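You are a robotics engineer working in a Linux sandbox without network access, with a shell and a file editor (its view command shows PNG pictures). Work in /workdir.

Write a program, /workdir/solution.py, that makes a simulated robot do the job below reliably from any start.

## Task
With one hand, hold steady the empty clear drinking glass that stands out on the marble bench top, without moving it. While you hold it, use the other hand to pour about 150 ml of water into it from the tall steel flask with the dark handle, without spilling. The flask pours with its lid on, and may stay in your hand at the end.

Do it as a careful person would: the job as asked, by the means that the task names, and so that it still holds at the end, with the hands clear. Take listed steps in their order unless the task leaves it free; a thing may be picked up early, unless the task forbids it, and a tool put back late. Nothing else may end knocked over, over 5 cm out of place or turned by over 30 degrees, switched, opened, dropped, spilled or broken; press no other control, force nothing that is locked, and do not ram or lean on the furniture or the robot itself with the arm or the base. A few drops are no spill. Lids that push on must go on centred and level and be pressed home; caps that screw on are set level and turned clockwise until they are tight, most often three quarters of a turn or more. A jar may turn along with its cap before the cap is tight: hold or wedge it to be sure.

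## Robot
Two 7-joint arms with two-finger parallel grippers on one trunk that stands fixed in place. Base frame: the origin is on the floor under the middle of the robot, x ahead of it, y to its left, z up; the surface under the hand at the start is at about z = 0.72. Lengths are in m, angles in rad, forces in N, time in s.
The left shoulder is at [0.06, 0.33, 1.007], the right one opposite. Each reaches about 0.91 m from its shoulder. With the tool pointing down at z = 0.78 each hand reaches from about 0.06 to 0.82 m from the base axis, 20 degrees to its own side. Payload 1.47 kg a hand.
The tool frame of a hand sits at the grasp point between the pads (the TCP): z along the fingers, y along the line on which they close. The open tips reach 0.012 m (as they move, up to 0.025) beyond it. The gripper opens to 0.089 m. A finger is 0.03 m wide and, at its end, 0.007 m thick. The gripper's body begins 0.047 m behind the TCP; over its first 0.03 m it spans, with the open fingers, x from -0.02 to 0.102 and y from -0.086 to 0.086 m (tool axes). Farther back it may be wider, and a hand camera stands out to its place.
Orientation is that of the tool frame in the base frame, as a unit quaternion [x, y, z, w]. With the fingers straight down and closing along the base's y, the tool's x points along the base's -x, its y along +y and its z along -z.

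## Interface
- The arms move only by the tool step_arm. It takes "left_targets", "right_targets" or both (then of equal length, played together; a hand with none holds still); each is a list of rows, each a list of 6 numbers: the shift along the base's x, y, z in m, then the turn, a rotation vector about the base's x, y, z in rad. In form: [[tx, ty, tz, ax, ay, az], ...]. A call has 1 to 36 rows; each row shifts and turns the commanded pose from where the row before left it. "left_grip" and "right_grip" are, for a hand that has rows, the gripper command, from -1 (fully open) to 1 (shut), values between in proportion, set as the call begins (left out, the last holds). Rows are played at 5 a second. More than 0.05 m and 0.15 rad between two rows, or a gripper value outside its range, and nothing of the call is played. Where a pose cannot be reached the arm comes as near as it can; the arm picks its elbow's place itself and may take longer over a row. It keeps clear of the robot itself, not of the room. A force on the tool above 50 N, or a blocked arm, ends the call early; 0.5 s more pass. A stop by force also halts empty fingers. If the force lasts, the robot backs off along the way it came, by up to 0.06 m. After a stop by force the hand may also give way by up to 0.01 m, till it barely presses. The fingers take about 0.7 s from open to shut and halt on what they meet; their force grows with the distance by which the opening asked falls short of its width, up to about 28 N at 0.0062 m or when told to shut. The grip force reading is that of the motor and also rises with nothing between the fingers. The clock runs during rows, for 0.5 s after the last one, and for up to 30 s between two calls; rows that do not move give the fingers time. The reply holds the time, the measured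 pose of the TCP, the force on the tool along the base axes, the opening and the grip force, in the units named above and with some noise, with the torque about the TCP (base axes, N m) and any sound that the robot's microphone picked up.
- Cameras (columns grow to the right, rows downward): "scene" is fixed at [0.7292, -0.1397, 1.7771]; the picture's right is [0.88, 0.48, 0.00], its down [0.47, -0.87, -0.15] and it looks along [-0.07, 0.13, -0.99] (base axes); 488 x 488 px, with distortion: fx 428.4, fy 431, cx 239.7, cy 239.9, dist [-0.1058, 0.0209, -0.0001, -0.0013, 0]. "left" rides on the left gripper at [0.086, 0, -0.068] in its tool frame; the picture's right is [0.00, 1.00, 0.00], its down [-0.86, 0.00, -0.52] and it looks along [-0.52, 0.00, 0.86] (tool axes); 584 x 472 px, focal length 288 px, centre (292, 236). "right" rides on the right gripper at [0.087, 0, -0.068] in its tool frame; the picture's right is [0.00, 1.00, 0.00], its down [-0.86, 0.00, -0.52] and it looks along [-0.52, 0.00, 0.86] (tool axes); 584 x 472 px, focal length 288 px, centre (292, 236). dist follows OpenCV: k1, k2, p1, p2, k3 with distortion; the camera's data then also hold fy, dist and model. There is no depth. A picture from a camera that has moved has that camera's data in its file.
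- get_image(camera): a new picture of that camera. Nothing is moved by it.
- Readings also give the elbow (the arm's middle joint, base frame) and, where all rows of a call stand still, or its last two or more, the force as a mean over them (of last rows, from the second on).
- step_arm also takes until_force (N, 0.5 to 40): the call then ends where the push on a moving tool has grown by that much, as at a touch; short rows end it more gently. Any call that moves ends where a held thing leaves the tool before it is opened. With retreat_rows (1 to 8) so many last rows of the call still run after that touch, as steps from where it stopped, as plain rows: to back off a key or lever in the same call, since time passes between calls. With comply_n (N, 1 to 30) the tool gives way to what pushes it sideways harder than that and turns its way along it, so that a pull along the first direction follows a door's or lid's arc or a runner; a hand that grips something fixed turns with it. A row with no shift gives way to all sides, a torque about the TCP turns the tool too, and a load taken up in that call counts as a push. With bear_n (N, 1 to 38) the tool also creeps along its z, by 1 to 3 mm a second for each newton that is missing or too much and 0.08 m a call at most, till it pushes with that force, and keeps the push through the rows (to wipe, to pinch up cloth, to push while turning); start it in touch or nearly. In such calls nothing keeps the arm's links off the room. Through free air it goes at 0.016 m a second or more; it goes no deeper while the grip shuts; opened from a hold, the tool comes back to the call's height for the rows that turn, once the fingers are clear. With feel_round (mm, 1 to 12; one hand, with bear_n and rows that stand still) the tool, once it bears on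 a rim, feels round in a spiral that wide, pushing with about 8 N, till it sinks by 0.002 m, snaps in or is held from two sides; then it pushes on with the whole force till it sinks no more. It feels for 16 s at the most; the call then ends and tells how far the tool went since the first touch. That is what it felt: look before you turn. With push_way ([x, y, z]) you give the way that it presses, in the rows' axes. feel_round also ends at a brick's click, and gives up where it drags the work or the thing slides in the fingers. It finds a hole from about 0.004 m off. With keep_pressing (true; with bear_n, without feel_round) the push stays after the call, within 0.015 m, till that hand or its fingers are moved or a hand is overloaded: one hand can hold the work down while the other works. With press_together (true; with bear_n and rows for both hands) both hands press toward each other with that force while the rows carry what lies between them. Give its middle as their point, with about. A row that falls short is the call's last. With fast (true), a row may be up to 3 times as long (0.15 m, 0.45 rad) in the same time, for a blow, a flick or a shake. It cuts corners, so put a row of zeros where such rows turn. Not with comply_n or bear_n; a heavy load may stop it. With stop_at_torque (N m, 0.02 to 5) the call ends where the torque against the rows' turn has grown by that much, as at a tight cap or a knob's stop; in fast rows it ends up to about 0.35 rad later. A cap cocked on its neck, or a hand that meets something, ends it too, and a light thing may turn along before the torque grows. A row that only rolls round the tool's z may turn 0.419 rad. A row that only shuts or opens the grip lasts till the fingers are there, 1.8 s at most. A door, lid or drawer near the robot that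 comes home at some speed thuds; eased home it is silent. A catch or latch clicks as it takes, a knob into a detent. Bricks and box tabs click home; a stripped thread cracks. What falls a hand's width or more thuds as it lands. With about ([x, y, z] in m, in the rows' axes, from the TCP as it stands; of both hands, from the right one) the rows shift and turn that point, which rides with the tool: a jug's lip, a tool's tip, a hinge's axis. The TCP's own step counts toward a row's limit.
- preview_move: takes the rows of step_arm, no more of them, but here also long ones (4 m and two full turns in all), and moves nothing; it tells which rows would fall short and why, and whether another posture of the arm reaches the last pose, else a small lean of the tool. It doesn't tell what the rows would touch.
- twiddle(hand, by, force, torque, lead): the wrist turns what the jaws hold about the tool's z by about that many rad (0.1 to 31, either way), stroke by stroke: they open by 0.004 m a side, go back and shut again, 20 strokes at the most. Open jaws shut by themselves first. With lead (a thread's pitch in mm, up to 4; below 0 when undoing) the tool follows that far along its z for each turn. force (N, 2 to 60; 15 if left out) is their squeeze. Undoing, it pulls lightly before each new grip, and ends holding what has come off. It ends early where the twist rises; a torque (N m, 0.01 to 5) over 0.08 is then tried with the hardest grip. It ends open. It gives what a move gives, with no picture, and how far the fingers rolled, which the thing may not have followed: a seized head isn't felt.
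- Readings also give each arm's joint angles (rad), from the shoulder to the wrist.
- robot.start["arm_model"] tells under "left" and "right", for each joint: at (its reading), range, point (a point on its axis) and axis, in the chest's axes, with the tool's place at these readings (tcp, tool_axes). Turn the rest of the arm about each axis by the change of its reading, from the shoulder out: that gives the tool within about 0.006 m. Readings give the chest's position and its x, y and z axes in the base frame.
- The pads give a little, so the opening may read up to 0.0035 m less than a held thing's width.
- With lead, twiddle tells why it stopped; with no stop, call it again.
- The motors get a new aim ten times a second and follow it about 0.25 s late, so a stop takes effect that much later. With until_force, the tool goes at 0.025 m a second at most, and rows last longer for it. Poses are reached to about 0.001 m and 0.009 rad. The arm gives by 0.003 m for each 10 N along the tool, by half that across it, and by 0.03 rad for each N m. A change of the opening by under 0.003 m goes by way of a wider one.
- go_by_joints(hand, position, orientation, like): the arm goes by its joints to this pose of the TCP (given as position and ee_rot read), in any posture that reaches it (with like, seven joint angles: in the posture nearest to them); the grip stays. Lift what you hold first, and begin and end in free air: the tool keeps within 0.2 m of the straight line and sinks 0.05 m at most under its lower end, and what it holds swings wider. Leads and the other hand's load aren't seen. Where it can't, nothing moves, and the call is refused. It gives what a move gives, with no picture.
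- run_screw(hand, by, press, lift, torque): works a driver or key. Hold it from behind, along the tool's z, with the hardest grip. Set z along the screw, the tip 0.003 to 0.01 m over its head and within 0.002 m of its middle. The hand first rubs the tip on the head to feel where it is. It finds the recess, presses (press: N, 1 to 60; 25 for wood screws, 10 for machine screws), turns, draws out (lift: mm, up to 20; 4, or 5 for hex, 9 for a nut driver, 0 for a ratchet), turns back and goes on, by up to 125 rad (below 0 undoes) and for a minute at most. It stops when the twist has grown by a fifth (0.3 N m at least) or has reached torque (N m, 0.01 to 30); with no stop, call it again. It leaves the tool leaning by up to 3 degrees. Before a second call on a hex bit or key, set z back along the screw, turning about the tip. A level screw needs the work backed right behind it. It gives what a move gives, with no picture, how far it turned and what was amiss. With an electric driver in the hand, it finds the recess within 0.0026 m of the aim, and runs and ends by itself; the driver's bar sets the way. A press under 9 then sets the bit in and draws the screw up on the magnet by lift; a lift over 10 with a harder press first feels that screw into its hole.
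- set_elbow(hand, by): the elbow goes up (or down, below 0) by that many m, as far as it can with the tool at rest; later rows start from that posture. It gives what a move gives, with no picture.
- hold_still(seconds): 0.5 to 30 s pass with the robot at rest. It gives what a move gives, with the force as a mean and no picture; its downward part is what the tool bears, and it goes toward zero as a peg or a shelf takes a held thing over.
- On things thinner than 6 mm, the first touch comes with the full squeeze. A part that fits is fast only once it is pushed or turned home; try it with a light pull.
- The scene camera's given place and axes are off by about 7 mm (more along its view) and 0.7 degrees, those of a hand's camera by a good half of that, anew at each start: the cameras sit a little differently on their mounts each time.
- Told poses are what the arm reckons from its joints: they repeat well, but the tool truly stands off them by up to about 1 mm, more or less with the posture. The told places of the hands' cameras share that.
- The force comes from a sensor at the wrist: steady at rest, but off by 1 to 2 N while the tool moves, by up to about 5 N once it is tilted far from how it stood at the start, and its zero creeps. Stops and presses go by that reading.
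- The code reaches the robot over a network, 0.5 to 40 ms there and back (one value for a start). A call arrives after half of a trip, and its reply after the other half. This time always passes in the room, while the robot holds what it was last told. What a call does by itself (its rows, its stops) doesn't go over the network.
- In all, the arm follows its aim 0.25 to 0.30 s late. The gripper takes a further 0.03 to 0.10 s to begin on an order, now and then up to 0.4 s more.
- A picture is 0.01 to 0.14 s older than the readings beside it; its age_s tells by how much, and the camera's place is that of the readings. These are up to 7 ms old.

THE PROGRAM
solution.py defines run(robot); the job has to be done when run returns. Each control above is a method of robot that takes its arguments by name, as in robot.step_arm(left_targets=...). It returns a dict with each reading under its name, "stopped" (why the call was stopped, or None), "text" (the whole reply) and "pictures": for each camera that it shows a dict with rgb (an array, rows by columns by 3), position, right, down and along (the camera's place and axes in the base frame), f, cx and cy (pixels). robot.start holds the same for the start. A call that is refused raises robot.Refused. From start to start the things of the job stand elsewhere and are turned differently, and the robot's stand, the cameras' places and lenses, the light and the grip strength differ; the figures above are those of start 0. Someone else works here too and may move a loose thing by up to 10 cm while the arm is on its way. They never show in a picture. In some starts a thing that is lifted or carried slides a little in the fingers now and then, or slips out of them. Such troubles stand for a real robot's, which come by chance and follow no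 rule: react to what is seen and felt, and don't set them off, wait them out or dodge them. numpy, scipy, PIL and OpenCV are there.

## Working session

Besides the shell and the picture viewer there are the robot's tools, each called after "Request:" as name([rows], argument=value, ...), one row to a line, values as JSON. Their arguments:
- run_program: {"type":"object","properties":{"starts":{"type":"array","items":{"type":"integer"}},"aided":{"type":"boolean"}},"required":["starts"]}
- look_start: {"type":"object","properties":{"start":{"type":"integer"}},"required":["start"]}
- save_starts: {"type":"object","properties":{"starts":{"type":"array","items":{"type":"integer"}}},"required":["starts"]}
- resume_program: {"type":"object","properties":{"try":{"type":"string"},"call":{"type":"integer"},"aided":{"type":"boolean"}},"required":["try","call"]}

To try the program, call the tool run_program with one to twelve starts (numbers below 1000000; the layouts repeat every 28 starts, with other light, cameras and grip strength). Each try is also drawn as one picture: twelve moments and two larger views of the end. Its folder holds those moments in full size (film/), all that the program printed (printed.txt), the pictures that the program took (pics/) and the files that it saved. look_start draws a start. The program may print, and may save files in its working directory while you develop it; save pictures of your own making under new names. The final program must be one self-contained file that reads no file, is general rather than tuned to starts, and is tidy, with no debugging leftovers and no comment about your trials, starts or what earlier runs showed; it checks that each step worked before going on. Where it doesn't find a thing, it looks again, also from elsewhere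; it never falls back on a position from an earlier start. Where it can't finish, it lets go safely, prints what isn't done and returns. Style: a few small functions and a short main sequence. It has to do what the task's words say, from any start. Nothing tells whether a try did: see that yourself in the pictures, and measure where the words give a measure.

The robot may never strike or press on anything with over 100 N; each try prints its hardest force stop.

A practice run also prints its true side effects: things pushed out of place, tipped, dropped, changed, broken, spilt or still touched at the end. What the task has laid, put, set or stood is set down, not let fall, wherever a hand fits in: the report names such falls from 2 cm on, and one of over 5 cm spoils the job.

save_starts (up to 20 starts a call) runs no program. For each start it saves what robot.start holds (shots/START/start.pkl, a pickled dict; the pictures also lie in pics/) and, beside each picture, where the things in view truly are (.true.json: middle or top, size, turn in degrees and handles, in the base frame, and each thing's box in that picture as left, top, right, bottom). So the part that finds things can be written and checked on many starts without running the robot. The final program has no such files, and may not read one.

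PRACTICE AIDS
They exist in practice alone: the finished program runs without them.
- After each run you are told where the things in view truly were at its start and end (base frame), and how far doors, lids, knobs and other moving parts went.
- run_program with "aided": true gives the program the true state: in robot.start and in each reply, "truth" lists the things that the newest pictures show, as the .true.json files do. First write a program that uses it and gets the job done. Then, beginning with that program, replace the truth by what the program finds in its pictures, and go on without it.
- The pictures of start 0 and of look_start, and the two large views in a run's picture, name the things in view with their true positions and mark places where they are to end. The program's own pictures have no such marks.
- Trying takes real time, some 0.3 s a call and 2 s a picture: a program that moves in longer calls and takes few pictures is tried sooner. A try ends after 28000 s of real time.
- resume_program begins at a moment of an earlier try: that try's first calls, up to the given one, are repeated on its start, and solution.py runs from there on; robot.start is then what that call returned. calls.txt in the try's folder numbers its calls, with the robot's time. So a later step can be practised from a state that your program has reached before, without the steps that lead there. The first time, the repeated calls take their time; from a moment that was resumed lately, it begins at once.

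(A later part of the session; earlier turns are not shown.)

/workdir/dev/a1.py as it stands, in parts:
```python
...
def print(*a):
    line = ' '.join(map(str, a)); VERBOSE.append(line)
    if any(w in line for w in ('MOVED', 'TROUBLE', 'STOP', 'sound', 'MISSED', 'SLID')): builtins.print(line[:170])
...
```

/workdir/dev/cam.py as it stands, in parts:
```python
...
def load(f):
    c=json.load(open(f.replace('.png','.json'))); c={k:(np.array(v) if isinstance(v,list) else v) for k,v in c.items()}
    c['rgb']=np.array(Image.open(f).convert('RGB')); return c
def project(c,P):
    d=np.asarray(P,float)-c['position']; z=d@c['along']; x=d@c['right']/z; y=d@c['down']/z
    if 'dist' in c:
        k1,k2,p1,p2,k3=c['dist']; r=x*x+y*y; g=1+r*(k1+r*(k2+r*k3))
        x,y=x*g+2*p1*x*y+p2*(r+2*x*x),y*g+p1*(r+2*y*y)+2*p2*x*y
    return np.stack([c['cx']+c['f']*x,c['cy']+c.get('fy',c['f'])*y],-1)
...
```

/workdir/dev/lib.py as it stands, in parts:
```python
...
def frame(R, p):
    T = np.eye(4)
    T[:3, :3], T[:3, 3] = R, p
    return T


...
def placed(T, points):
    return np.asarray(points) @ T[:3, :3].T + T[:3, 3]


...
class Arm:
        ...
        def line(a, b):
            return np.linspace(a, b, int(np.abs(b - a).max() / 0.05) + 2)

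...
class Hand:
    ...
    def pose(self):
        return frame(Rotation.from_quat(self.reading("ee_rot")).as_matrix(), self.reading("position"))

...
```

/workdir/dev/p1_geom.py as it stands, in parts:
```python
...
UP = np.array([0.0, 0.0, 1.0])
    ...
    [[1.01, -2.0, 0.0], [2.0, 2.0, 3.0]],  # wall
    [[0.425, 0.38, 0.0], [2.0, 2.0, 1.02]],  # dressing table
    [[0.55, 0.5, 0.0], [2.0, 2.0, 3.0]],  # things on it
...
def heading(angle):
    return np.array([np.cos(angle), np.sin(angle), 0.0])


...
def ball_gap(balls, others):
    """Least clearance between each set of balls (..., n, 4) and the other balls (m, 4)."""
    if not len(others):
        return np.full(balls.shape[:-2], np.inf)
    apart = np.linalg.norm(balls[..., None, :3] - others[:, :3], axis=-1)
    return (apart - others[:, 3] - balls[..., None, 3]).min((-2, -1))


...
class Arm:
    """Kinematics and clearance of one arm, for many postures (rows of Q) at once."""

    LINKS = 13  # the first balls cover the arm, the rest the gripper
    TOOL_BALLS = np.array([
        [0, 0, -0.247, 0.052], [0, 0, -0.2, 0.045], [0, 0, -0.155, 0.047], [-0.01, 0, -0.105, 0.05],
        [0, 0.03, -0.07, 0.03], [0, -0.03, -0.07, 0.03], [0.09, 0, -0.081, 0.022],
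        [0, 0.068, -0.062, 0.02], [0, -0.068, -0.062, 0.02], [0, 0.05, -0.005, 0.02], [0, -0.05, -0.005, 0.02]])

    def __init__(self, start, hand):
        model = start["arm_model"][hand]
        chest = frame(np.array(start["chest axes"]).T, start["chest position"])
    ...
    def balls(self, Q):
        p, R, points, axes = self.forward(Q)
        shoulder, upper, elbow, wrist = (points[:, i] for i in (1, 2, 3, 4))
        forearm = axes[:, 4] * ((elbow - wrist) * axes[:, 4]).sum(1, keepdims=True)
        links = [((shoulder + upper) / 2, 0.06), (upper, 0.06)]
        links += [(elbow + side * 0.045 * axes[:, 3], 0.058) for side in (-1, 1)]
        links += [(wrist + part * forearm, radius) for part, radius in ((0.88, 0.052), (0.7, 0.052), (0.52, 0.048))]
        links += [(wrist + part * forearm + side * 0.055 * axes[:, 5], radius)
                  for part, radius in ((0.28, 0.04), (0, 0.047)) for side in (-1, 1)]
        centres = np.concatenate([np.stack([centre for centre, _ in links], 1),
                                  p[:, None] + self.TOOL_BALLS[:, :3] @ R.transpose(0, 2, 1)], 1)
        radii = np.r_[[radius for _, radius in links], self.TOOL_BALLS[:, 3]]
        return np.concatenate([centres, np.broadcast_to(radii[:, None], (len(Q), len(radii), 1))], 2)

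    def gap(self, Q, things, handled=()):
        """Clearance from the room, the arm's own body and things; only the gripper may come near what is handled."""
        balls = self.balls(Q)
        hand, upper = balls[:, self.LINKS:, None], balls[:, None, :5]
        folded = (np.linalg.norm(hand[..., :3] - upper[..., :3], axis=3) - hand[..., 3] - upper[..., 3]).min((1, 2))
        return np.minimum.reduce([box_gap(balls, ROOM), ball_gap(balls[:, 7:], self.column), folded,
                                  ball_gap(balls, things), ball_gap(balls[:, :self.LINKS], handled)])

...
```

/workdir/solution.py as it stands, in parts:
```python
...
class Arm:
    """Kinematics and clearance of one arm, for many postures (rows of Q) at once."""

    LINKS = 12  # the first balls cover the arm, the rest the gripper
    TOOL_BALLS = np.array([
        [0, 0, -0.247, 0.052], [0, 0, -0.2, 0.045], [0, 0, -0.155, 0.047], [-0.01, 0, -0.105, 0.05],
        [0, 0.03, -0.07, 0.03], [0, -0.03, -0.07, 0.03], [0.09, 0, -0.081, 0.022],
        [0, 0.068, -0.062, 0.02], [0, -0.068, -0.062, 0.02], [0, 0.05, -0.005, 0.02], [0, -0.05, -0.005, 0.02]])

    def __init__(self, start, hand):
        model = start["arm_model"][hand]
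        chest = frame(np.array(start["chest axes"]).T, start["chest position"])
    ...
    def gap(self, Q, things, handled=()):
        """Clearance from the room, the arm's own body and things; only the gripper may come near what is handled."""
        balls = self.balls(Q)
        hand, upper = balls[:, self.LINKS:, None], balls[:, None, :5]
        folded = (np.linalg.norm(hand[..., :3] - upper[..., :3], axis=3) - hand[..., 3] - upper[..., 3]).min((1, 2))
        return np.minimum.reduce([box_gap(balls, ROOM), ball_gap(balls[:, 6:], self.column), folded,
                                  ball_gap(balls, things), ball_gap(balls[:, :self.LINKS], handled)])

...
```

View /tmp/m.png

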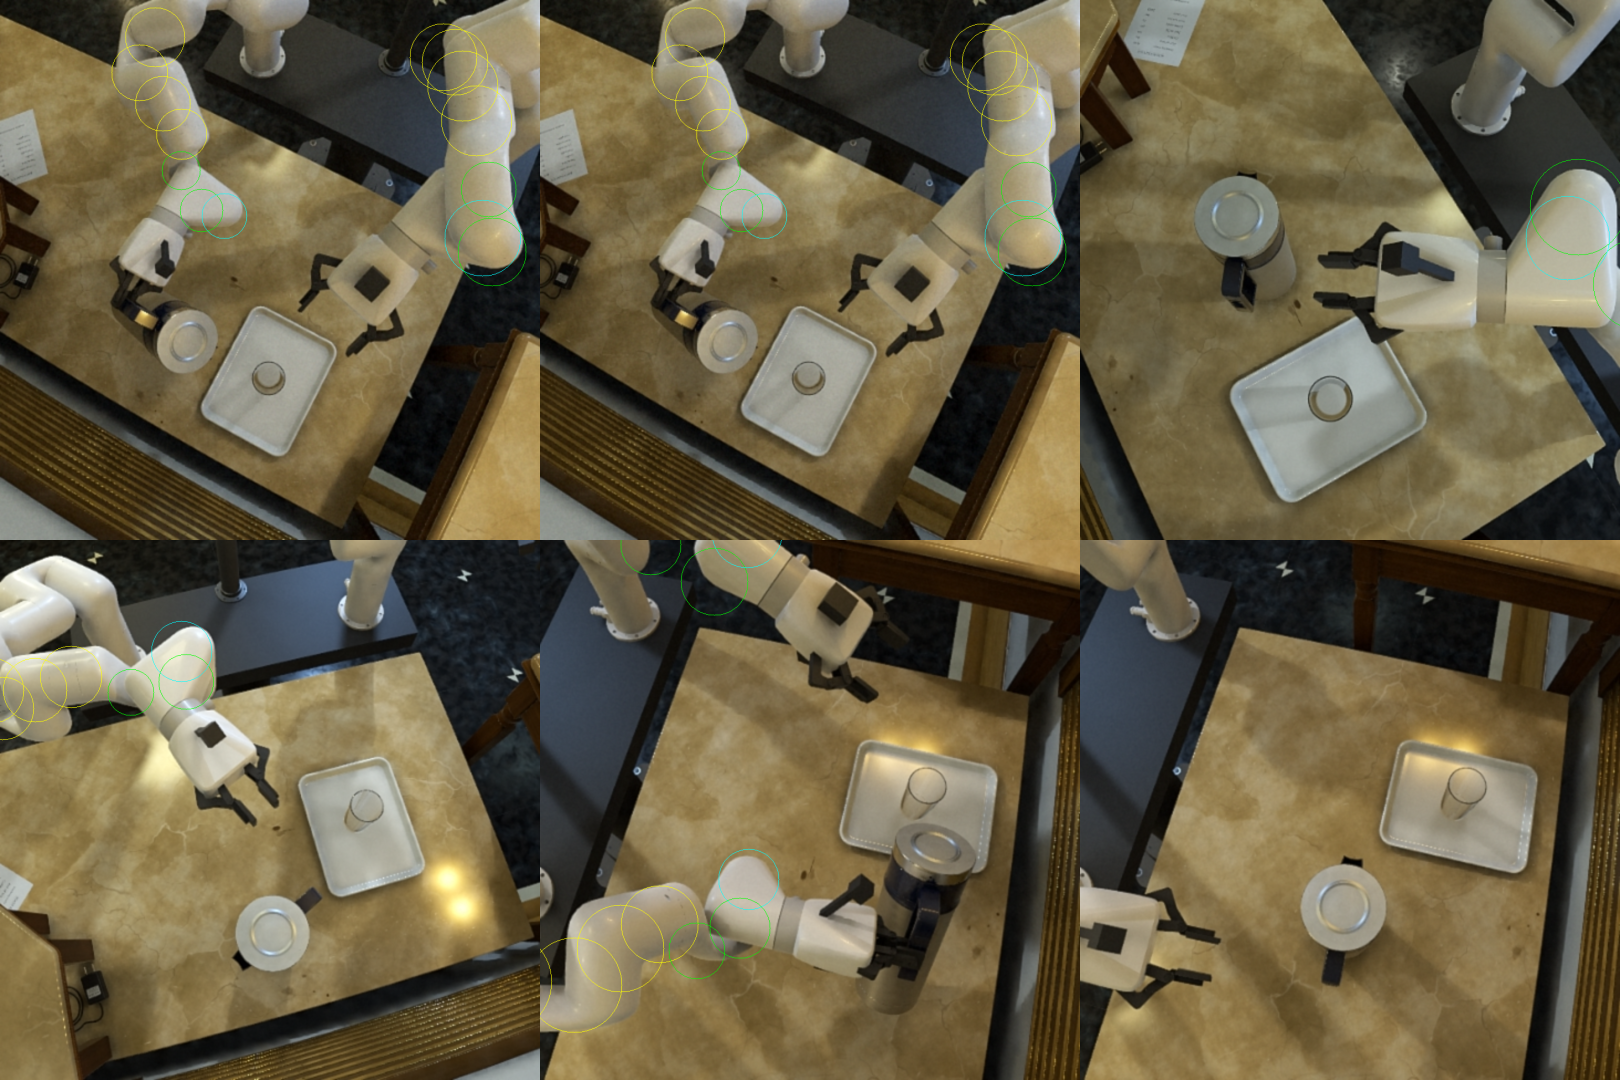

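```bash
cd /workdir/dev; python3 - <<'E'
s=open('p1_geom.py').read()
old=s[s.index("        shoulder, upper, elbow, wrist = "):s.index("        centres = np.concatenate([np.stack")]
new='''        shoulder, upper, elbow, wrist = (points[:, i] for i in (1, 2, 3, 4))
        length = ((elbow - wrist) * axes[:, 4]).sum(1, keepdims=True)
        forearm, bulge, neck = length * axes[:, 4], np.sign(length) * axes[:, 3], np.sign(length) * axes[:, 5]
        links = [((shoulder + upper) / 2, 0.06), (upper, 0.06), (elbow - 0.045 * bulge, 0.06), (elbow + 0.05 * bulge, 0.06),
                 (wrist + 0.9 * forearm + 0.04 * bulge, 0.055), (wrist + 0.7 * forearm + 0.015 * bulge, 0.055),
                 (wrist + 0.52 * forearm, 0.05), (wrist + 0.28 * forearm + 0.06 * neck, 0.045),
                 (wrist + 0.055 * neck, 0.05), (wrist - 0.035 * neck, 0.05)]
'''
s=s.replace(old,new).replace("LINKS = 13","LINKS = 12").replace("ball_gap(balls[:, 7:], self.column)","ball_gap(balls[:, 6:], self.column)")
s=s.replace("[[0.425, 0.38, 0.0], [2.0, 2.0, 1.02]]","[[0.44, 0.365, 0.0], [2.0, 2.0, 1.04]]")
open('p1_geom.py','w').write(s)
E
cat p1_geom.py p2_plan.py p3_hand.py > lib.py; export OMP_NUM_THREADS=1 OPENBLAS_NUM_THREADS=1; (python3 t4.py 0 > /tmp/a.txt & python3 t4.py 1 > /tmp/b.txt; wait); sort -n /tmp/a.txt /tmp/b.txt
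```

```text
0 (0.75,-0.15,-107) [0.85 0.08] fetch 0.86 90 56/2/z1.12 60/3/z1.10 0.6s
1 (0.62,-0.19,31) [0.74 0.04] fetch None | turn 0.70 left -46 (0.50,-0.20,-15) 52/2/z1.10 fetch 0.90 120 56/4/z1.03 34/2/z1.10 2.0s
2 (0.77,-0.17,-148) [0.79 0.13] fetch 0.74 105 79/4/z1.03 29/2/z1.10 0.6s
3 (0.68,-0.25,-64) [0.69 0.01] fetch 0.87 105 54/4/z1.04 57/3/z1.00 0.8s
4 (0.68,-0.29,-177) [0.51 0.08] fetch 0.37 90 85/2/z1.13 48/3/z1.10 0.9s
5 (0.55,-0.13,-6) [0.55 0.08] fetch 0.20 120 | turn 0.73 right -9 (0.58,-0.12,-15) 32/1/z1.13 fetch 0.73 120 32/1/z1.13 49/2/z1.10 1.6s
6 (0.63,-0.18,114) [0.64 0.08] fetch None | turn 0.66 right 51 (0.50,-0.28,165) 56/2/z1.13 fetch 0.72 75 82/2/z1.12 31/2/z1.10 2.7s
7 (0.67,-0.23,-72) [0.74 0.07] fetch 0.78 105 59/2/z1.13 80/6/z1.06 0.6s
8 (0.68,-0.31,128) [ 0.74 -0.07] fetch None | turn 0.73 right 37 (0.58,-0.36,165) 41/2/z1.11 fetch 0.73 75 83/2/z1.13 51/3/z1.10 1.6s
9 (0.78,-0.27,55) [0.61 0.03] fetch None | turn 0.88 right -70 (0.42,-0.36,-15) 77/3/z1.03 fetch 0.71 105 64/4/z1.06 35/2/z1.10 3.0s
10 (0.56,-0.33,44) [0.54 0.08] fetch None | turn 0.74 left -59 (0.50,-0.20,-15) 52/2/z1.10 fetch 0.75 120 26/1/z1.13 49/2/z1.10 2.5s
11 (0.62,-0.16,156) [0.72 0.08] fetch None | turn 0.73 right 9 (0.58,-0.36,165) 34/2/z1.09 fetch 0.59 90 77/3/z1.10 30/2/z1.10 3.5s
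12 (0.82,-0.17,55) [0.72 0.08] fetch None | turn 0.20 left -70 (0.50,-0.20,-15) 56/3/z1.10 fetch 0.81 120 56/4/z1.03 30/2/z1.10 6.7s
13 (0.62,-0.27,-133) [ 0.74 -0.04] fetch 0.82 90 64/3/z1.13 33/2/z1.10 0.5s
14 (0.61,-0.24,55) [0.61 0.03] fetch None | turn 0.61 left -70 (0.42,-0.28,-15) 58/3/z1.09 fetch 0.73 105 57/3/z1.04 36/2/z1.10 3.4s
15 (0.60,-0.15,-53) [0.78 0.08] fetch 0.86 105 61/4/z1.06 53/3/z1.10 0.8s
16 (0.69,-0.24,41) [0.69 0.04] fetch None | turn 0.71 left -56 (0.50,-0.20,-15) 44/2/z1.10 fetch 0.75 105 67/4/z1.05 45/2/z1.10 2.4s
17 (0.72,-0.22,-71) [0.8  0.08] fetch 0.72 105 59/2/z1.13 77/6/z1.08 0.6s
18 (0.62,-0.29,-176) [0.57 0.08] fetch 0.74 90 86/2/z1.12 33/2/z1.10 0.5s
19 (0.61,-0.25,-87) [0.77 0.03] fetch 0.20 120 | turn 0.58 right -3 (0.66,-0.28,-90) 69/2/z1.12 fetch 0.57 90 71/3/z1.13 43/2/z1.10 1.8s
20 (0.82,-0.13,116) [0.62 0.13] fetch None | turn 0.74 right 49 (0.58,-0.36,165) 53/2/z1.13 fetch 0.72 90 84/2/z1.13 40/2/z1.10 2.8s
21 (0.66,-0.33,-74) [ 0.74 -0.12] fetch 0.50 75 61/2/z1.13 53/3/z1.10 0.9s
22 (0.67,-0.29,154) [0.69 0.06] fetch None | turn 0.65 right 26 (0.66,-0.28,-180) 30/2/z1.10 fetch 0.65 75 83/2/z1.12 51/3/z1.10 2.6s
23 (0.76,-0.13,171) [0.6  0.08] fetch None | turn 0.68 right 9 (0.58,-0.28,-180) 33/1/z1.13 fetch 0.72 75 87/2/z1.13 80/1/z1.10 3.5s
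24 (0.64,-0.32,-74) [0.67 0.03] fetch 0.71 120 61/2/z1.13 28/2/z1.10 0.5s
25 (0.64,-0.21,137) [0.69 0.06] fetch None | turn 0.63 right 43 (0.66,-0.28,-180) 32/1/z1.12 fetch 0.66 75 82/2/z1.13 51/3/z1.10 4.6s
26 (0.64,-0.26,-64) [0.78 0.08] fetch 0.87 105 56/4/z1.04 52/3/z1.10 0.8s
27 (0.73,-0.24,114) [0.78 0.03] fetch None | turn 0.71 right 51 (0.58,-0.36,165) 54/2/z1.13 fetch 0.78 75 83/2/z1.13 51/3/z1.10 2.0s
```

```bash
cd /workdir/dev; cat > data.py <<'E'
import pickle,glob,json,numpy as np,cv2
from PIL import Image
def logs(pat='013_*'):
    for f in sorted(glob.glob(f'/workdir/runs/{pat}/log.pkl')):
        d=f.split('/')[-2]
        yield d,pickle.load(open(f,'rb'))
def startpic(d,cam):
    import cam as C
    return C.load(f'/workdir/runs/{d}/pics/000_{cam}.png')
def sheet(ims,cols,sc=1.0,out='/tmp/m.png',labels=None):
    ims=[np.ascontiguousarray(i) for i in ims]
    ims=[cv2.resize(i,None,fx=sc,fy=sc,interpolation=cv2.INTER_AREA if sc<1 else cv2.INTER_CUBIC) for i in ims]
    h=max(i.shape[0] for i in ims);w=max(i.shape[1] for i in ims)
    M=np.zeros((h*((len(ims)+cols-1)//cols),w*cols,3),np.uint8)
    for k,i in enumerate(ims):
        if labels: cv2.putText(i,str(labels[k]),(3,12),0,0.42,(255,60,60))
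        M[h*(k//cols):h*(k//cols)+i.shape[0],w*(k%cols):w*(k%cols)+i.shape[1]]=i
    Image.fromarray(M).save(out)
E
python3 - <<'E'
from data import *
ims=[];lab=[]
for d,L in logs('013_start[34][1258]'):
    n=0
    for e in L:
        if e['tag'] in('flask 1','flask 2','flask 3') and n<3 or (e['tag']=='held' and n==3):
            n+=1; ims.append(e['picture']['rgb']); lab.append(d+' '+e['tag']+' '+e['camera'])
print(len(ims), e['picture'].keys())
sheet(ims[:20],4,0.68,labels=lab)
E
```

```text
28 dict_keys(['position', 'right', 'down', 'along', 'f', 'cx', 'cy', 'age_s', 'rgb'])
```

View /tmp/m.png

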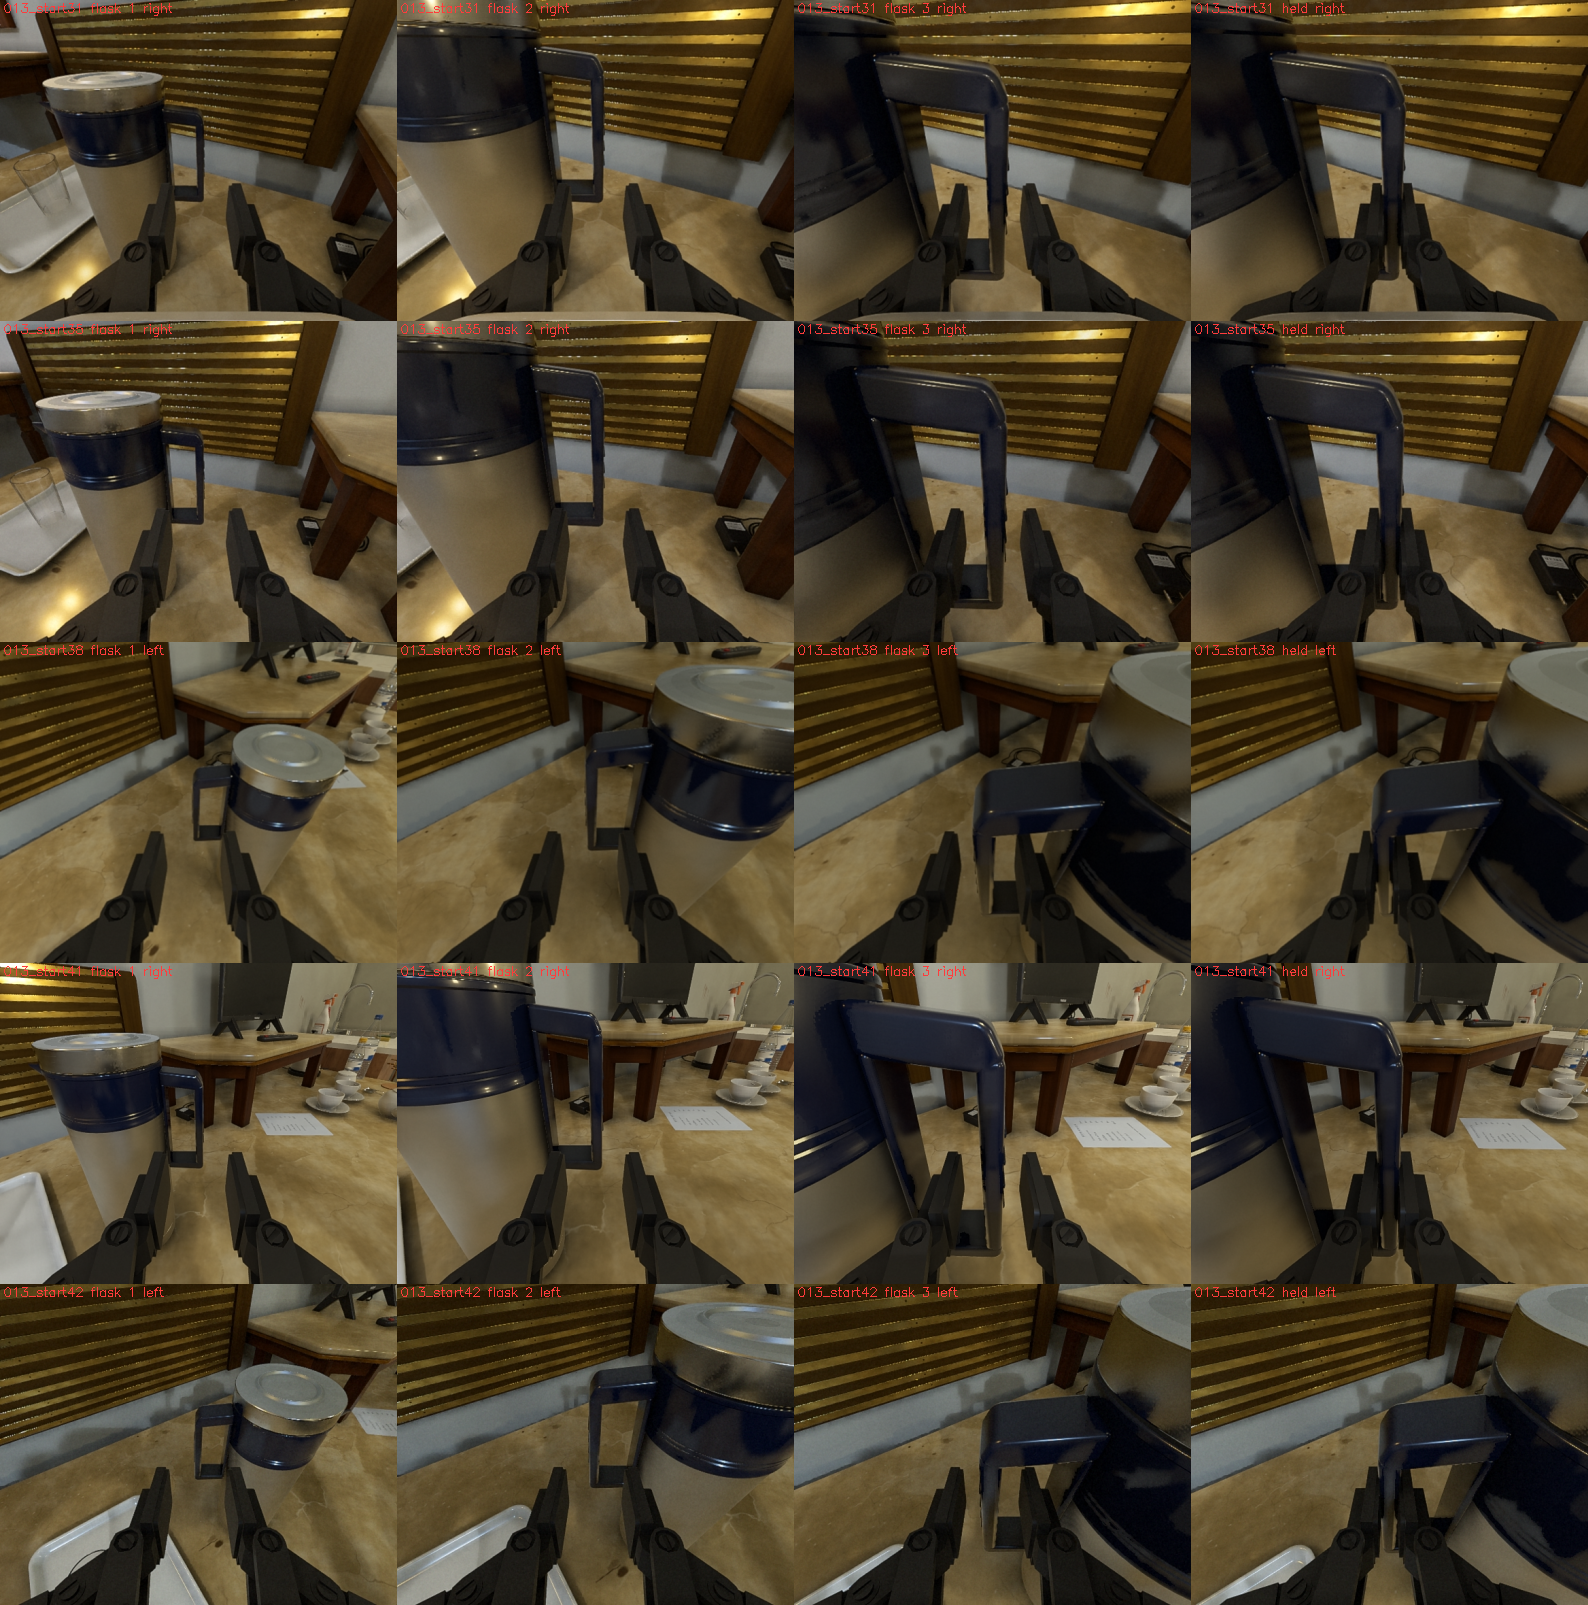

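```bash
cd /workdir/dev; python3 - <<'E'
from data import *
import cam
ims=[];lab=[]
for n,h in ((0,'left'),(1,'right'),(5,'left'),(9,'right')):
    c=cam.load(f'../shots/{n}/pics/000_{h}.png')
    im=(255*(c['rgb'][250:]/255.)**0.55).astype(np.uint8)
    ims.append(im); lab.append(f'{n} {h}')
sheet(ims,2,1.45,labels=lab)
E
```

```text
(no output)
```

View /tmp/m.png

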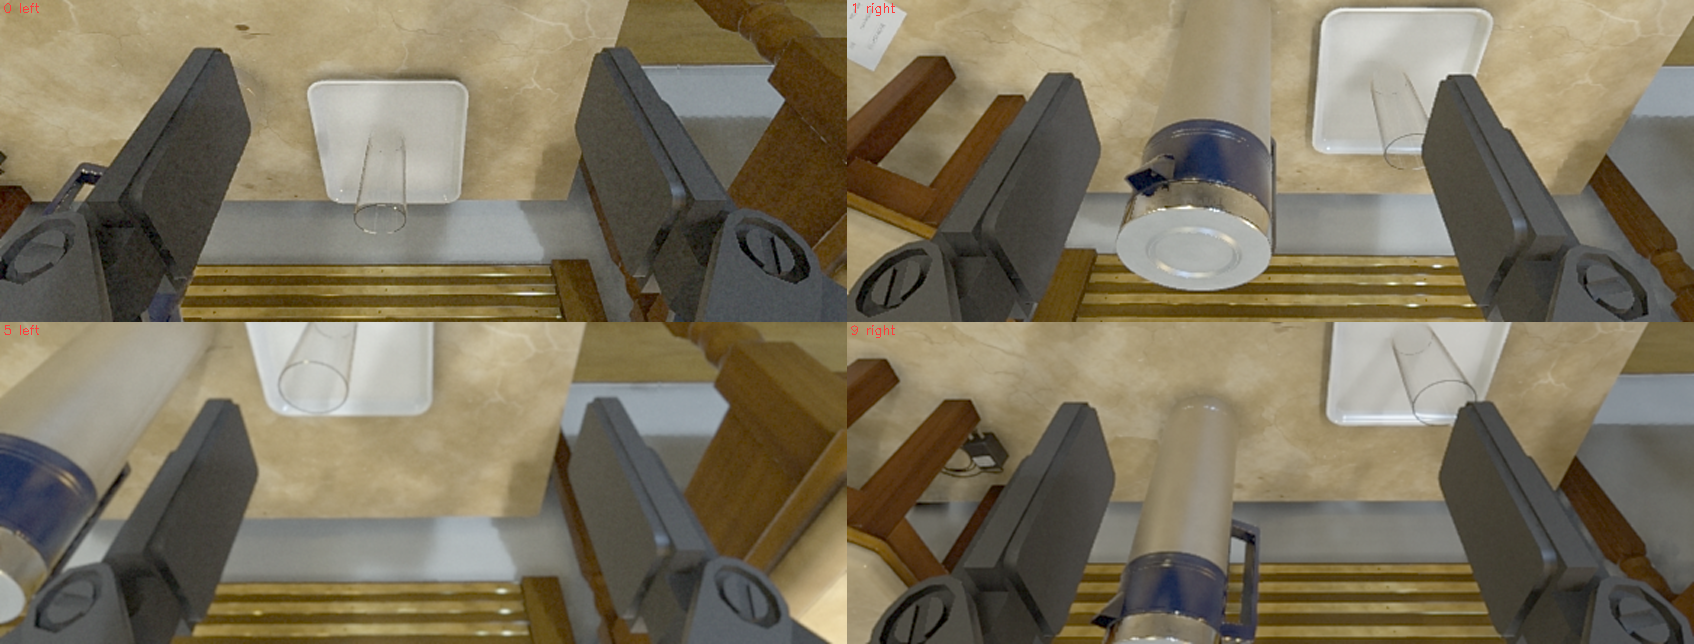

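```bash
cd /workdir/dev; cat > f1.py <<'E'
from data import *
import cam
from lib import *
np.set_printoptions(precision=4, suppress=True, linewidth=200)
# align start pictures by a similarity on the finger masks, and average
masks=[];cams=[]
for n in range(40):
    st=pickle.load(open(f'../shots/{n}/start.pkl','rb'))
    for h in('left','right'):
        c=st['pictures'][h]
        T=frame(Rotation.from_quat(st[h+'_ee_rot']).as_matrix(),st[h+'_position'])
        cams.append(np.r_[placed(np.linalg.inv(T),c['position']),T[:3,:3].T@c['along'],T[:3,:3].T@c['right'],c['f'],c['cx'],c['cy'],st[h+'_width']])
        masks.append(np.log(cv2.GaussianBlur(c['rgb'].astype(np.float32).mean(2),(0,0),0.7)+12))
cams=np.array(cams); print(cams.mean(0)); print(cams.std(0)); print([k for k in c])
E
python3 f1.py
```

```text
[  0.0866   0.      -0.0679  -0.5172  -0.0001   0.8559  -0.0001   1.       0.0001 287.9    292.     236.       0.0888]
[0.001  0.0009 0.0006 0.0008 0.0009 0.0005 0.001  0.     0.0009 0.     0.     0.     0.0001]
['position', 'right', 'down', 'along', 'f', 'cx', 'cy', 'age_s', 'rgb']
```

```bash
cd /workdir/dev; cat > f1.py <<'E'
from data import *
import cam
from lib import *
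np.set_printoptions(precision=4, suppress=True, linewidth=200)
for d,L in logs('013_start4[12]'):
    for e in L:
        h=e['camera']
        if h=='scene': continue
        c=e['picture'];st=e['readings']
        T=frame(Rotation.from_quat(st[h+'_ee_rot']).as_matrix(),st[h+'_position'])
        if e['tag'] not in('pour','flow'): print(d,h,e['tag'],np.r_[placed(np.linalg.inv(T),c['position']),T[:3,:3].T@c['along']])
    for h in('left','right'):
        c=startpic(d,h); print(c['position'])
E
python3 f1.py | head -24
python3 - <<'E'
from data import *
import cam
from lib import *
# mean picture of the fingers, aligned by ECC on dark masks
ref=None;acc=[];W=[]
for n in range(40):
    for h in('left','right'):
        c=cam.load(f'../shots/{n}/pics/000_{h}.png')
        g=np.log(c['rgb'].astype(np.float32).mean(2)+8)
        acc.append(g)
M=np.median(acc,0)
for it in range(2):
    out=[];W=[]
    for g in acc:
        mask=np.zeros(g.shape,np.uint8); mask[265:440,70:200]=1; mask[265:440,385:515]=1
        w=np.eye(2,3,dtype=np.float32)
        try: _,w=cv2.findTransformECC(cv2.GaussianBlur(M.astype(np.float32),(0,0),3-it),cv2.GaussianBlur(g,(0,0),3-it),w,cv2.MOTION_AFFINE,(3,60,1e-5),mask,1)
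        except Exception as ex: continue
        out.append(cv2.warpAffine(g,w,(584,472),flags=cv2.INTER_LINEAR|cv2.WARP_INVERSE_MAP)); W.append(w)
    M=np.median(out,0)
print(np.mean(W,0),len(W))
M=(M+M[:,::-1])/2
im=np.clip((M-2.8)/2.3*255,0,255).astype(np.uint8)[260:472,380:584]
im=cv2.cvtColor(cv2.resize(im,None,fx=5,fy=5,interpolation=cv2.INTER_CUBIC),cv2.COLOR_GRAY2RGB)
c=dict(position=np.array([0.0866,0,-0.0679]),right=np.array([0,1.,0]),down=np.array([-0.8559,0,-0.5172]),along=np.array([-0.5172,0,0.8559]),f=287.9,cx=291.5,cy=235.5)
def P(p): return tuple(((cam.project(c,p)-(380,260)+0.5)*5).astype(int))
for x in (-0.015,0.015):
    for y in (0.0445,0.0515): cv2.line(im,P([x,y,0.012]),P([x,y,-0.03]),(255,0,0))
for y in (0.0445,0.0515): cv2.line(im,P([-0.015,y,0.012]),P([0.015,y,0.012]),(255,0,0))
Image.fromarray(im).save('/tmp/m.png')
E
```

```text
013_start41 right flask 1 [ 0.0868 -0.0007 -0.0661 -0.5149  0.0036  0.8573]
013_start41 right flask 2 [ 0.0867 -0.0009 -0.066  -0.5153  0.003   0.8571]
013_start41 right flask 3 [ 0.0867 -0.0005 -0.0659 -0.5164  0.0009  0.8564]
013_start41 right held [ 0.0867 -0.0003 -0.0659 -0.5154 -0.0004  0.8569]
013_start41 right held [ 0.0867 -0.0005 -0.0663 -0.5154  0.0017  0.8569]
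013_start41 right held [ 0.0863  0.0012 -0.0662 -0.5176  0.0002  0.8556]
013_start41 left glass 1 [ 0.0864  0.0016 -0.0682 -0.518  -0.0017  0.8554]
013_start41 left glass 2 [ 0.0863  0.0015 -0.0678 -0.5187 -0.0012  0.8549]
013_start41 left glass 3 [ 0.0865  0.0013 -0.0681 -0.5177 -0.0007  0.8555]
013_start41 left glass held [ 0.0865  0.0012 -0.0681 -0.518   0.0005  0.8554]
013_start41 right held [ 0.0859  0.0009 -0.0665 -0.5173  0.001   0.8558]
013_start41 right held [ 0.0858 -0.     -0.0662 -0.5174  0.0031  0.8557]
013_start41 left full [ 0.0866  0.0012 -0.068  -0.5181 -0.0006  0.8552]
013_start41 left after [ 0.0863  0.0013 -0.0679 -0.5173 -0.0006  0.8559]
013_start41 right held [ 0.0864  0.0003 -0.066  -0.5162  0.003   0.8565]
013_start41 right flask 1 [ 0.0869  0.0004 -0.0661 -0.5154  0.003   0.857 ]
[0.2999 0.0663 1.1949]
[ 0.2332 -0.229   1.2133]
013_start42 left flask 1 [ 0.0871 -0.0002 -0.0667 -0.5172  0.0007  0.8558]
013_start42 left flask 2 [ 0.0871 -0.0002 -0.0666 -0.5175 -0.0001  0.8556]
013_start42 left flask 3 [ 0.0874 -0.0003 -0.0668 -0.5175  0.0006  0.8556]
013_start42 left held [ 0.087   0.0001 -0.0666 -0.5171  0.0003  0.856 ]
013_start42 left held [ 0.0871 -0.0003 -0.0667 -0.5169 -0.0005  0.856 ]
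013_start42 left held [ 0.0867 -0.0011 -0.0675 -0.5181 -0.0015  0.8554]
[[ 9.5700037e-01  5.8466781e-02 -8.6574917e+00]
 [ 2.3258081e-02  1.0991105e+00 -4.8090336e+01]] 80
```

View /tmp/m.png

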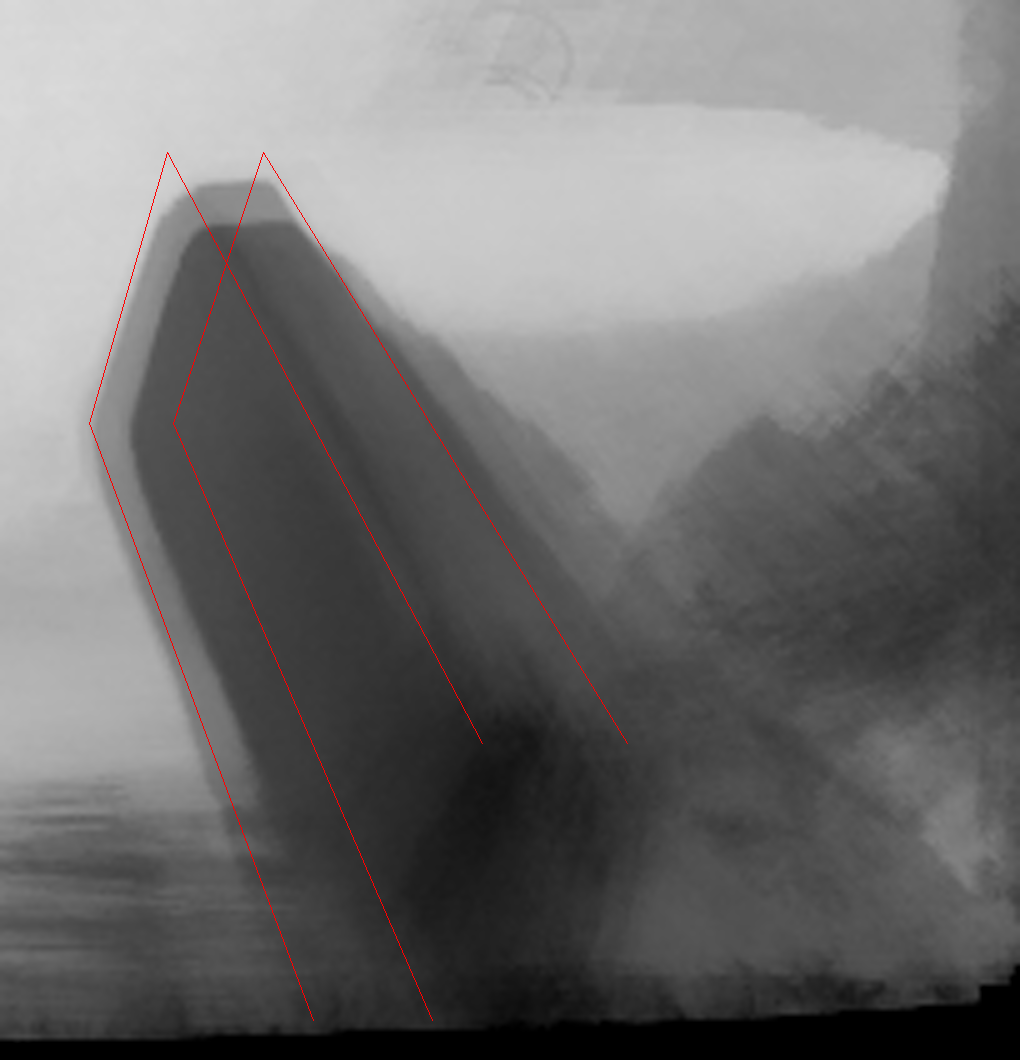

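```bash
cd /workdir/dev; cat > p4_see.py <<'E'


# ---------------------------------------------------------------- pictures

def blurred(image, sigma):
    return cv2.GaussianBlur(image, (0, 0), sigma)


class View:
    """A picture, its camera, and the strength and direction of the edges in it."""

    def __init__(self, picture, pose=None):
        axes = np.column_stack([picture["right"], picture["down"], picture["along"]])
        self.pose = frame(axes, picture["position"]) if pose is None else pose
        self.focal = np.array([picture["f"], picture.get("fy", picture["f"])])
        self.centre = np.array([picture["cx"], picture["cy"]]) - 0.5
        self.dist = picture.get("dist", np.zeros(5))
        self.shade = blurred(np.log(np.asarray(picture["rgb"], np.float32) + 12), 0.8)
        down, right = np.gradient(self.shade, axis=(0, 1))
        energy = (right ** 2 + down ** 2).sum(2)
        strength = np.sqrt(energy) + 1e-6
        doubled = np.dstack([(right ** 2 - down ** 2).sum(2), (2 * right * down).sum(2)])
        self.edges = doubled / (strength * (blurred(strength, 4) + 0.02))[..., None]

    def project(self, points):
        local = (points - self.pose[:3, 3]) @ self.pose[:3, :3]
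        x, y = np.moveaxis(local[..., :2] / local[..., 2:].clip(0.01), -1, 0).clip(-1.5, 1.5)
        k1, k2, p1, p2, k3 = self.dist
        r = x * x + y * y
        radial = 1 + r * (k1 + r * (k2 + r * k3))
        return self.centre + self.focal * np.stack([x * radial + 2 * p1 * x * y + p2 * (r + 2 * x * x),
                                                    y * radial + 2 * p2 * x * y + p1 * (r + 2 * y * y)], -1)

    def shows(self, points):
        pixels = self.project(points)
        return ((pixels > 2) & (pixels < np.array(self.shade.shape[1::-1]) - 3)).all(-1)

    def support(self, outlines, edges):
        """How well each piece of each outline (m, n, 2, 3) lies along an edge of the picture."""
        pixels = self.project(outlines).astype(np.float32)
        x, y = np.moveaxis(pixels[:, :, 1] - pixels[:, :, 0], -1, 0)
        found = cv2.remap(edges, pixels.mean(2), None, cv2.INTER_LINEAR)
        return (found[..., 0] * (y * y - x * x) - found[..., 1] * 2 * x * y) / (x * x + y * y + 1e-9)


def pieces(corners, length=0.002):
    """A line through the corners as short pieces (n, 2, 3)."""
    corners = np.asarray(corners, float)
    points = np.vstack([np.linspace(a, b, int(np.linalg.norm(b - a) / length) + 1, endpoint=False)
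                        for a, b in zip(corners, corners[1:])] + [corners[-1]])
    return np.stack([points[:-1], points[1:]], 1)


def ring(radius, z, count=72):
    return pieces([radius * heading(angle) + z * UP for angle in np.linspace(0, 2 * np.pi, count + 1)], radius)


def fit(view, outline, pose, spans, pivot=np.zeros(3)):
    """The pose near the given one in which the outline best matches the picture, and that match.

    `spans` bounds the shift along and the turn about each of the outline's own axes.
    """
    chance, spans = np.random.default_rng(0), np.asarray(spans, float)
    moves = chance.uniform(-spans, spans, (3000, 6))
    for sigma in (4, 3, 2.2, 1.6, 1.2, 1, 0.8, 0.8):
        R = Rotation.from_rotvec(moves[:, 3:]).as_matrix()
        origins = placed(pose, moves[:, :3] + pivot - R @ pivot)
        R = pose[:3, :3] @ R
        outlines = np.einsum("mij,nkj->mnki", R, outline, optimize=True) + origins[:, None, None]
        matches = view.support(outlines, blurred(view.edges, sigma)).mean(1)
        best = np.argsort(-matches)[:30]
        parents, others = moves[best[chance.integers(0, 30, (3, 500))]][0], moves[best[chance.integers(0, 30, (2, 500))]]
        children = parents + 0.5 * (others[0] - others[1]) + chance.normal(0, 0.004 * sigma * spans, (500, 6))
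        moves = np.vstack([moves[best], children.clip(-spans, spans)])
    return frame(R[best[0]], origins[best[0]]), matches[best[0]]
E
cat > mk.sh <<'E'
cat p1_geom.py p2_plan.py p4_see.py p3_hand.py > lib.py
E
sh mk.sh
cat > f2.py <<'E'
from data import *
from lib import *
import time
np.set_printoptions(precision=2, suppress=True, linewidth=200)
LINES=[[(0.015,0.0515,0.009),(0.015,0.0515,-0.003)],[(0.015,0.047,0.011),(0.015,0.0505,0.011)],[(0.011,0.0445,0.0115),(-0.011,0.0445,0.0115)],[(-0.015,0.0445,0.007),(-0.015,0.0445,-0.025)]]
def finger(lines):
    o=np.vstack([pieces(l,0.0007) for l in lines]); return np.vstack([o,o*(1,-1,1)])
def mount(st,h,lines=LINES):
    T=frame(Rotation.from_quat(st[h+'_ee_rot']).as_matrix(),st[h+'_position'])
    v=View(st['pictures'][h])
    P,m=fit(v,finger(lines),T,[0.01,0.01,0.01,0,0,0])
    return v,P,m,np.linalg.inv(P)@v.pose
if __name__=='__main__':
    acc=[];M=[]
    U=np.arange(380,584,0.2);V=np.arange(260,472,0.2)
    for n in range(40):
        st=pickle.load(open(f'../shots/{n}/start.pkl','rb'))
        for h in('left','right'):
            t=time.time();v,P,m,K=mount(st,h); M.append(np.r_[K[:3,3]*1000,m])
            # rectify on planes
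            a=np.arange(-0.025,0.025,0.0001); b=np.arange(0.02,-0.04,-0.0001)
            row=[]
            for s in(1,-1):
                p1=np.stack(np.broadcast_arrays(a[None],s*0.0445,b[:,None]),-1); p2=np.stack(np.broadcast_arrays(0.015,s*(0.05+a[None]),b[:,None]),-1)
                acc.append(np.hstack([cv2.remap(v.shade.mean(2),v.project(placed(P,p)).astype(np.float32),None,1) for p in(p1,p2)]))
    M=np.array(M); print(M.mean(0),M.std(0),np.sort(M[:,3])[:8],time.time()-t)
    im=cv2.cvtColor(np.clip((np.mean(acc,0)-2.8)/2.3*255,0,255).astype(np.uint8),cv2.COLOR_GRAY2RGB)
    for k in range(0,1000,50): im[::3,k]=(255,0,0)
    for k in range(0,600,50): im[k,::3]=(255,0,0)
    Image.fromarray(im).save('/tmp/m.png')
E
python3 f2.py
```

```text
[ 85.7    0.87 -66.91   1.91] [3.1  2.3  4.37 0.24] [0.94 1.12 1.17 1.48 1.53 1.56 1.58 1.64] 0.3687875270843506
```

View /tmp/m.png

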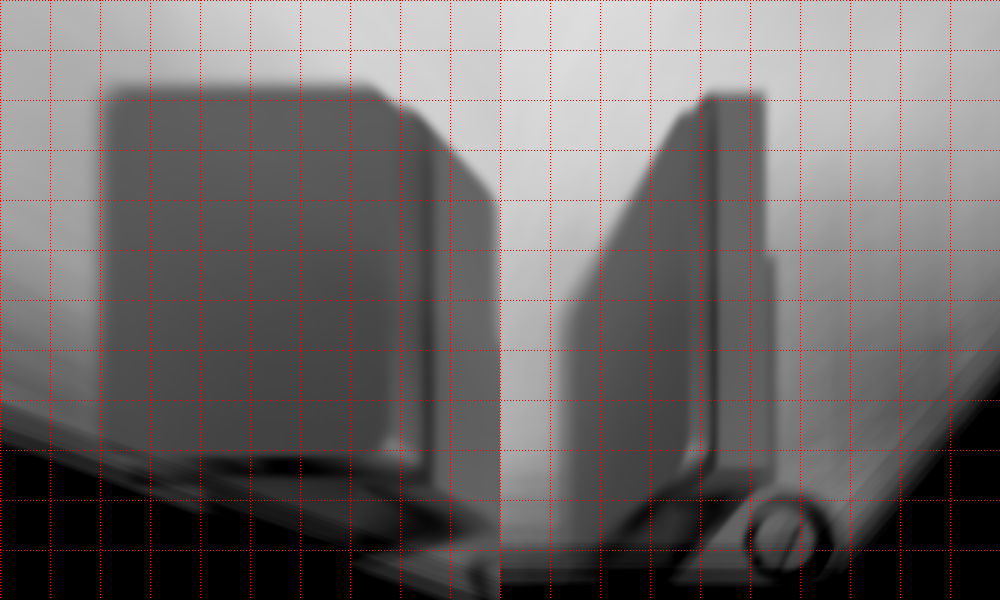

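```bash
cd /workdir/dev; python3 - <<'E'
import re
s=open('f2.py').read()
s=re.sub(r"LINES=.*","LINES=[[(0.015,0.046,0.0108),(0.015,0.0515,0.0108),(0.015,0.0515,-0.005)],[(0.015,0.0525,-0.007),(0.015,0.0525,-0.025)],[(0.012,0.0445,0.0113),(-0.0148,0.0445,0.0113),(-0.0148,0.0445,-0.024)]]",s,count=1)
s=s[:s.index("if __name__")]+'''if __name__=='__main__':
    M=[];ims=[]
    for n in range(40):
        st=pickle.load(open(f'../shots/{n}/start.pkl','rb'))
        for h in('left','right'):
            v,P,m,K=mount(st,h); M.append(np.r_[K[:3,:3].T@(K[:3,3]-(0.0866,0,-0.0679))*1000,m])
            im=(255*(st['pictures'][h]['rgb']/255.)**0.6).astype(np.uint8)
            for u in v.project(placed(P,finger(LINES)[::2,0])): im[min(471,int(round(u[1]))),int(round(u[0]))]=(255,0,0)
            ims.append(im[250:])
    M=np.array(M); print(M.mean(0),M.std(0),np.median(M,0)); o=np.argsort(M[:,3])[:8]; print(M[o]); print(np.sort(M[:,2]))
    sheet([ims[k] for k in o],2,1.3,labels=o)
'''
open('f2.py','w').write(s)
E
python3 f2.py
```

```text
[0.86 0.3  1.18 1.83] [2.27 2.16 4.85 0.22] [0.91 0.21 0.51 1.87]
[[ 2.37 -0.17 -5.55  1.06]
 [ 5.61 -1.18 10.41  1.07]
 [-1.87  4.36  6.64  1.13]
 [ 0.59 -1.26 -2.43  1.51]
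 [ 1.06  0.58  8.92  1.52]
 [ 2.29 -1.41  9.79  1.53]
 [ 4.83  1.48 -4.19  1.54]
 [ 0.78 -2.89 -5.63  1.56]]
[-8.59 -7.71 -6.98 -6.66 -5.92 -5.63 -5.55 -5.44 -5.33 -4.99 -4.81 -4.44 -4.41 -4.19 -3.44 -3.07 -3.07 -3.04 -2.59 -2.43 -2.38 -2.23 -1.97 -1.88 -1.78 -1.75 -1.17 -1.12 -1.09 -0.67 -0.61 -0.5  -0.49
 -0.4  -0.25 -0.19 -0.13 -0.04  0.16  0.21  0.81  0.83  1.34  1.59  1.7   2.    2.57  2.65  2.73  3.17  3.28  3.3   3.54  4.08  4.1   4.26  4.35  4.52  4.66  4.84  4.93  5.08  5.11  5.23  5.46  6.
  6.    6.64  6.65  6.77  6.96  8.33  8.57  8.92  8.99  9.79 10.   10.15 10.41 10.59]Traceback (most recent call last):
  File "/workdir/dev/f2.py", line 23, in <module>
    sheet([ims[k] for k in o],2,1.3,labels=o)
    ~~~~~^^^^^^^^^^^^^^^^^^^^^^^^^^^^^^^^^^^^
  File "/workdir/dev/data.py", line 16, in sheet
    if labels: cv2.putText(i,str(labels[k]),(3,12),0,0.42,(255,60,60))
       ^^^^^^
ValueError: The truth value of an array with more than one element is ambiguous. Use a.any() or a.all()
```

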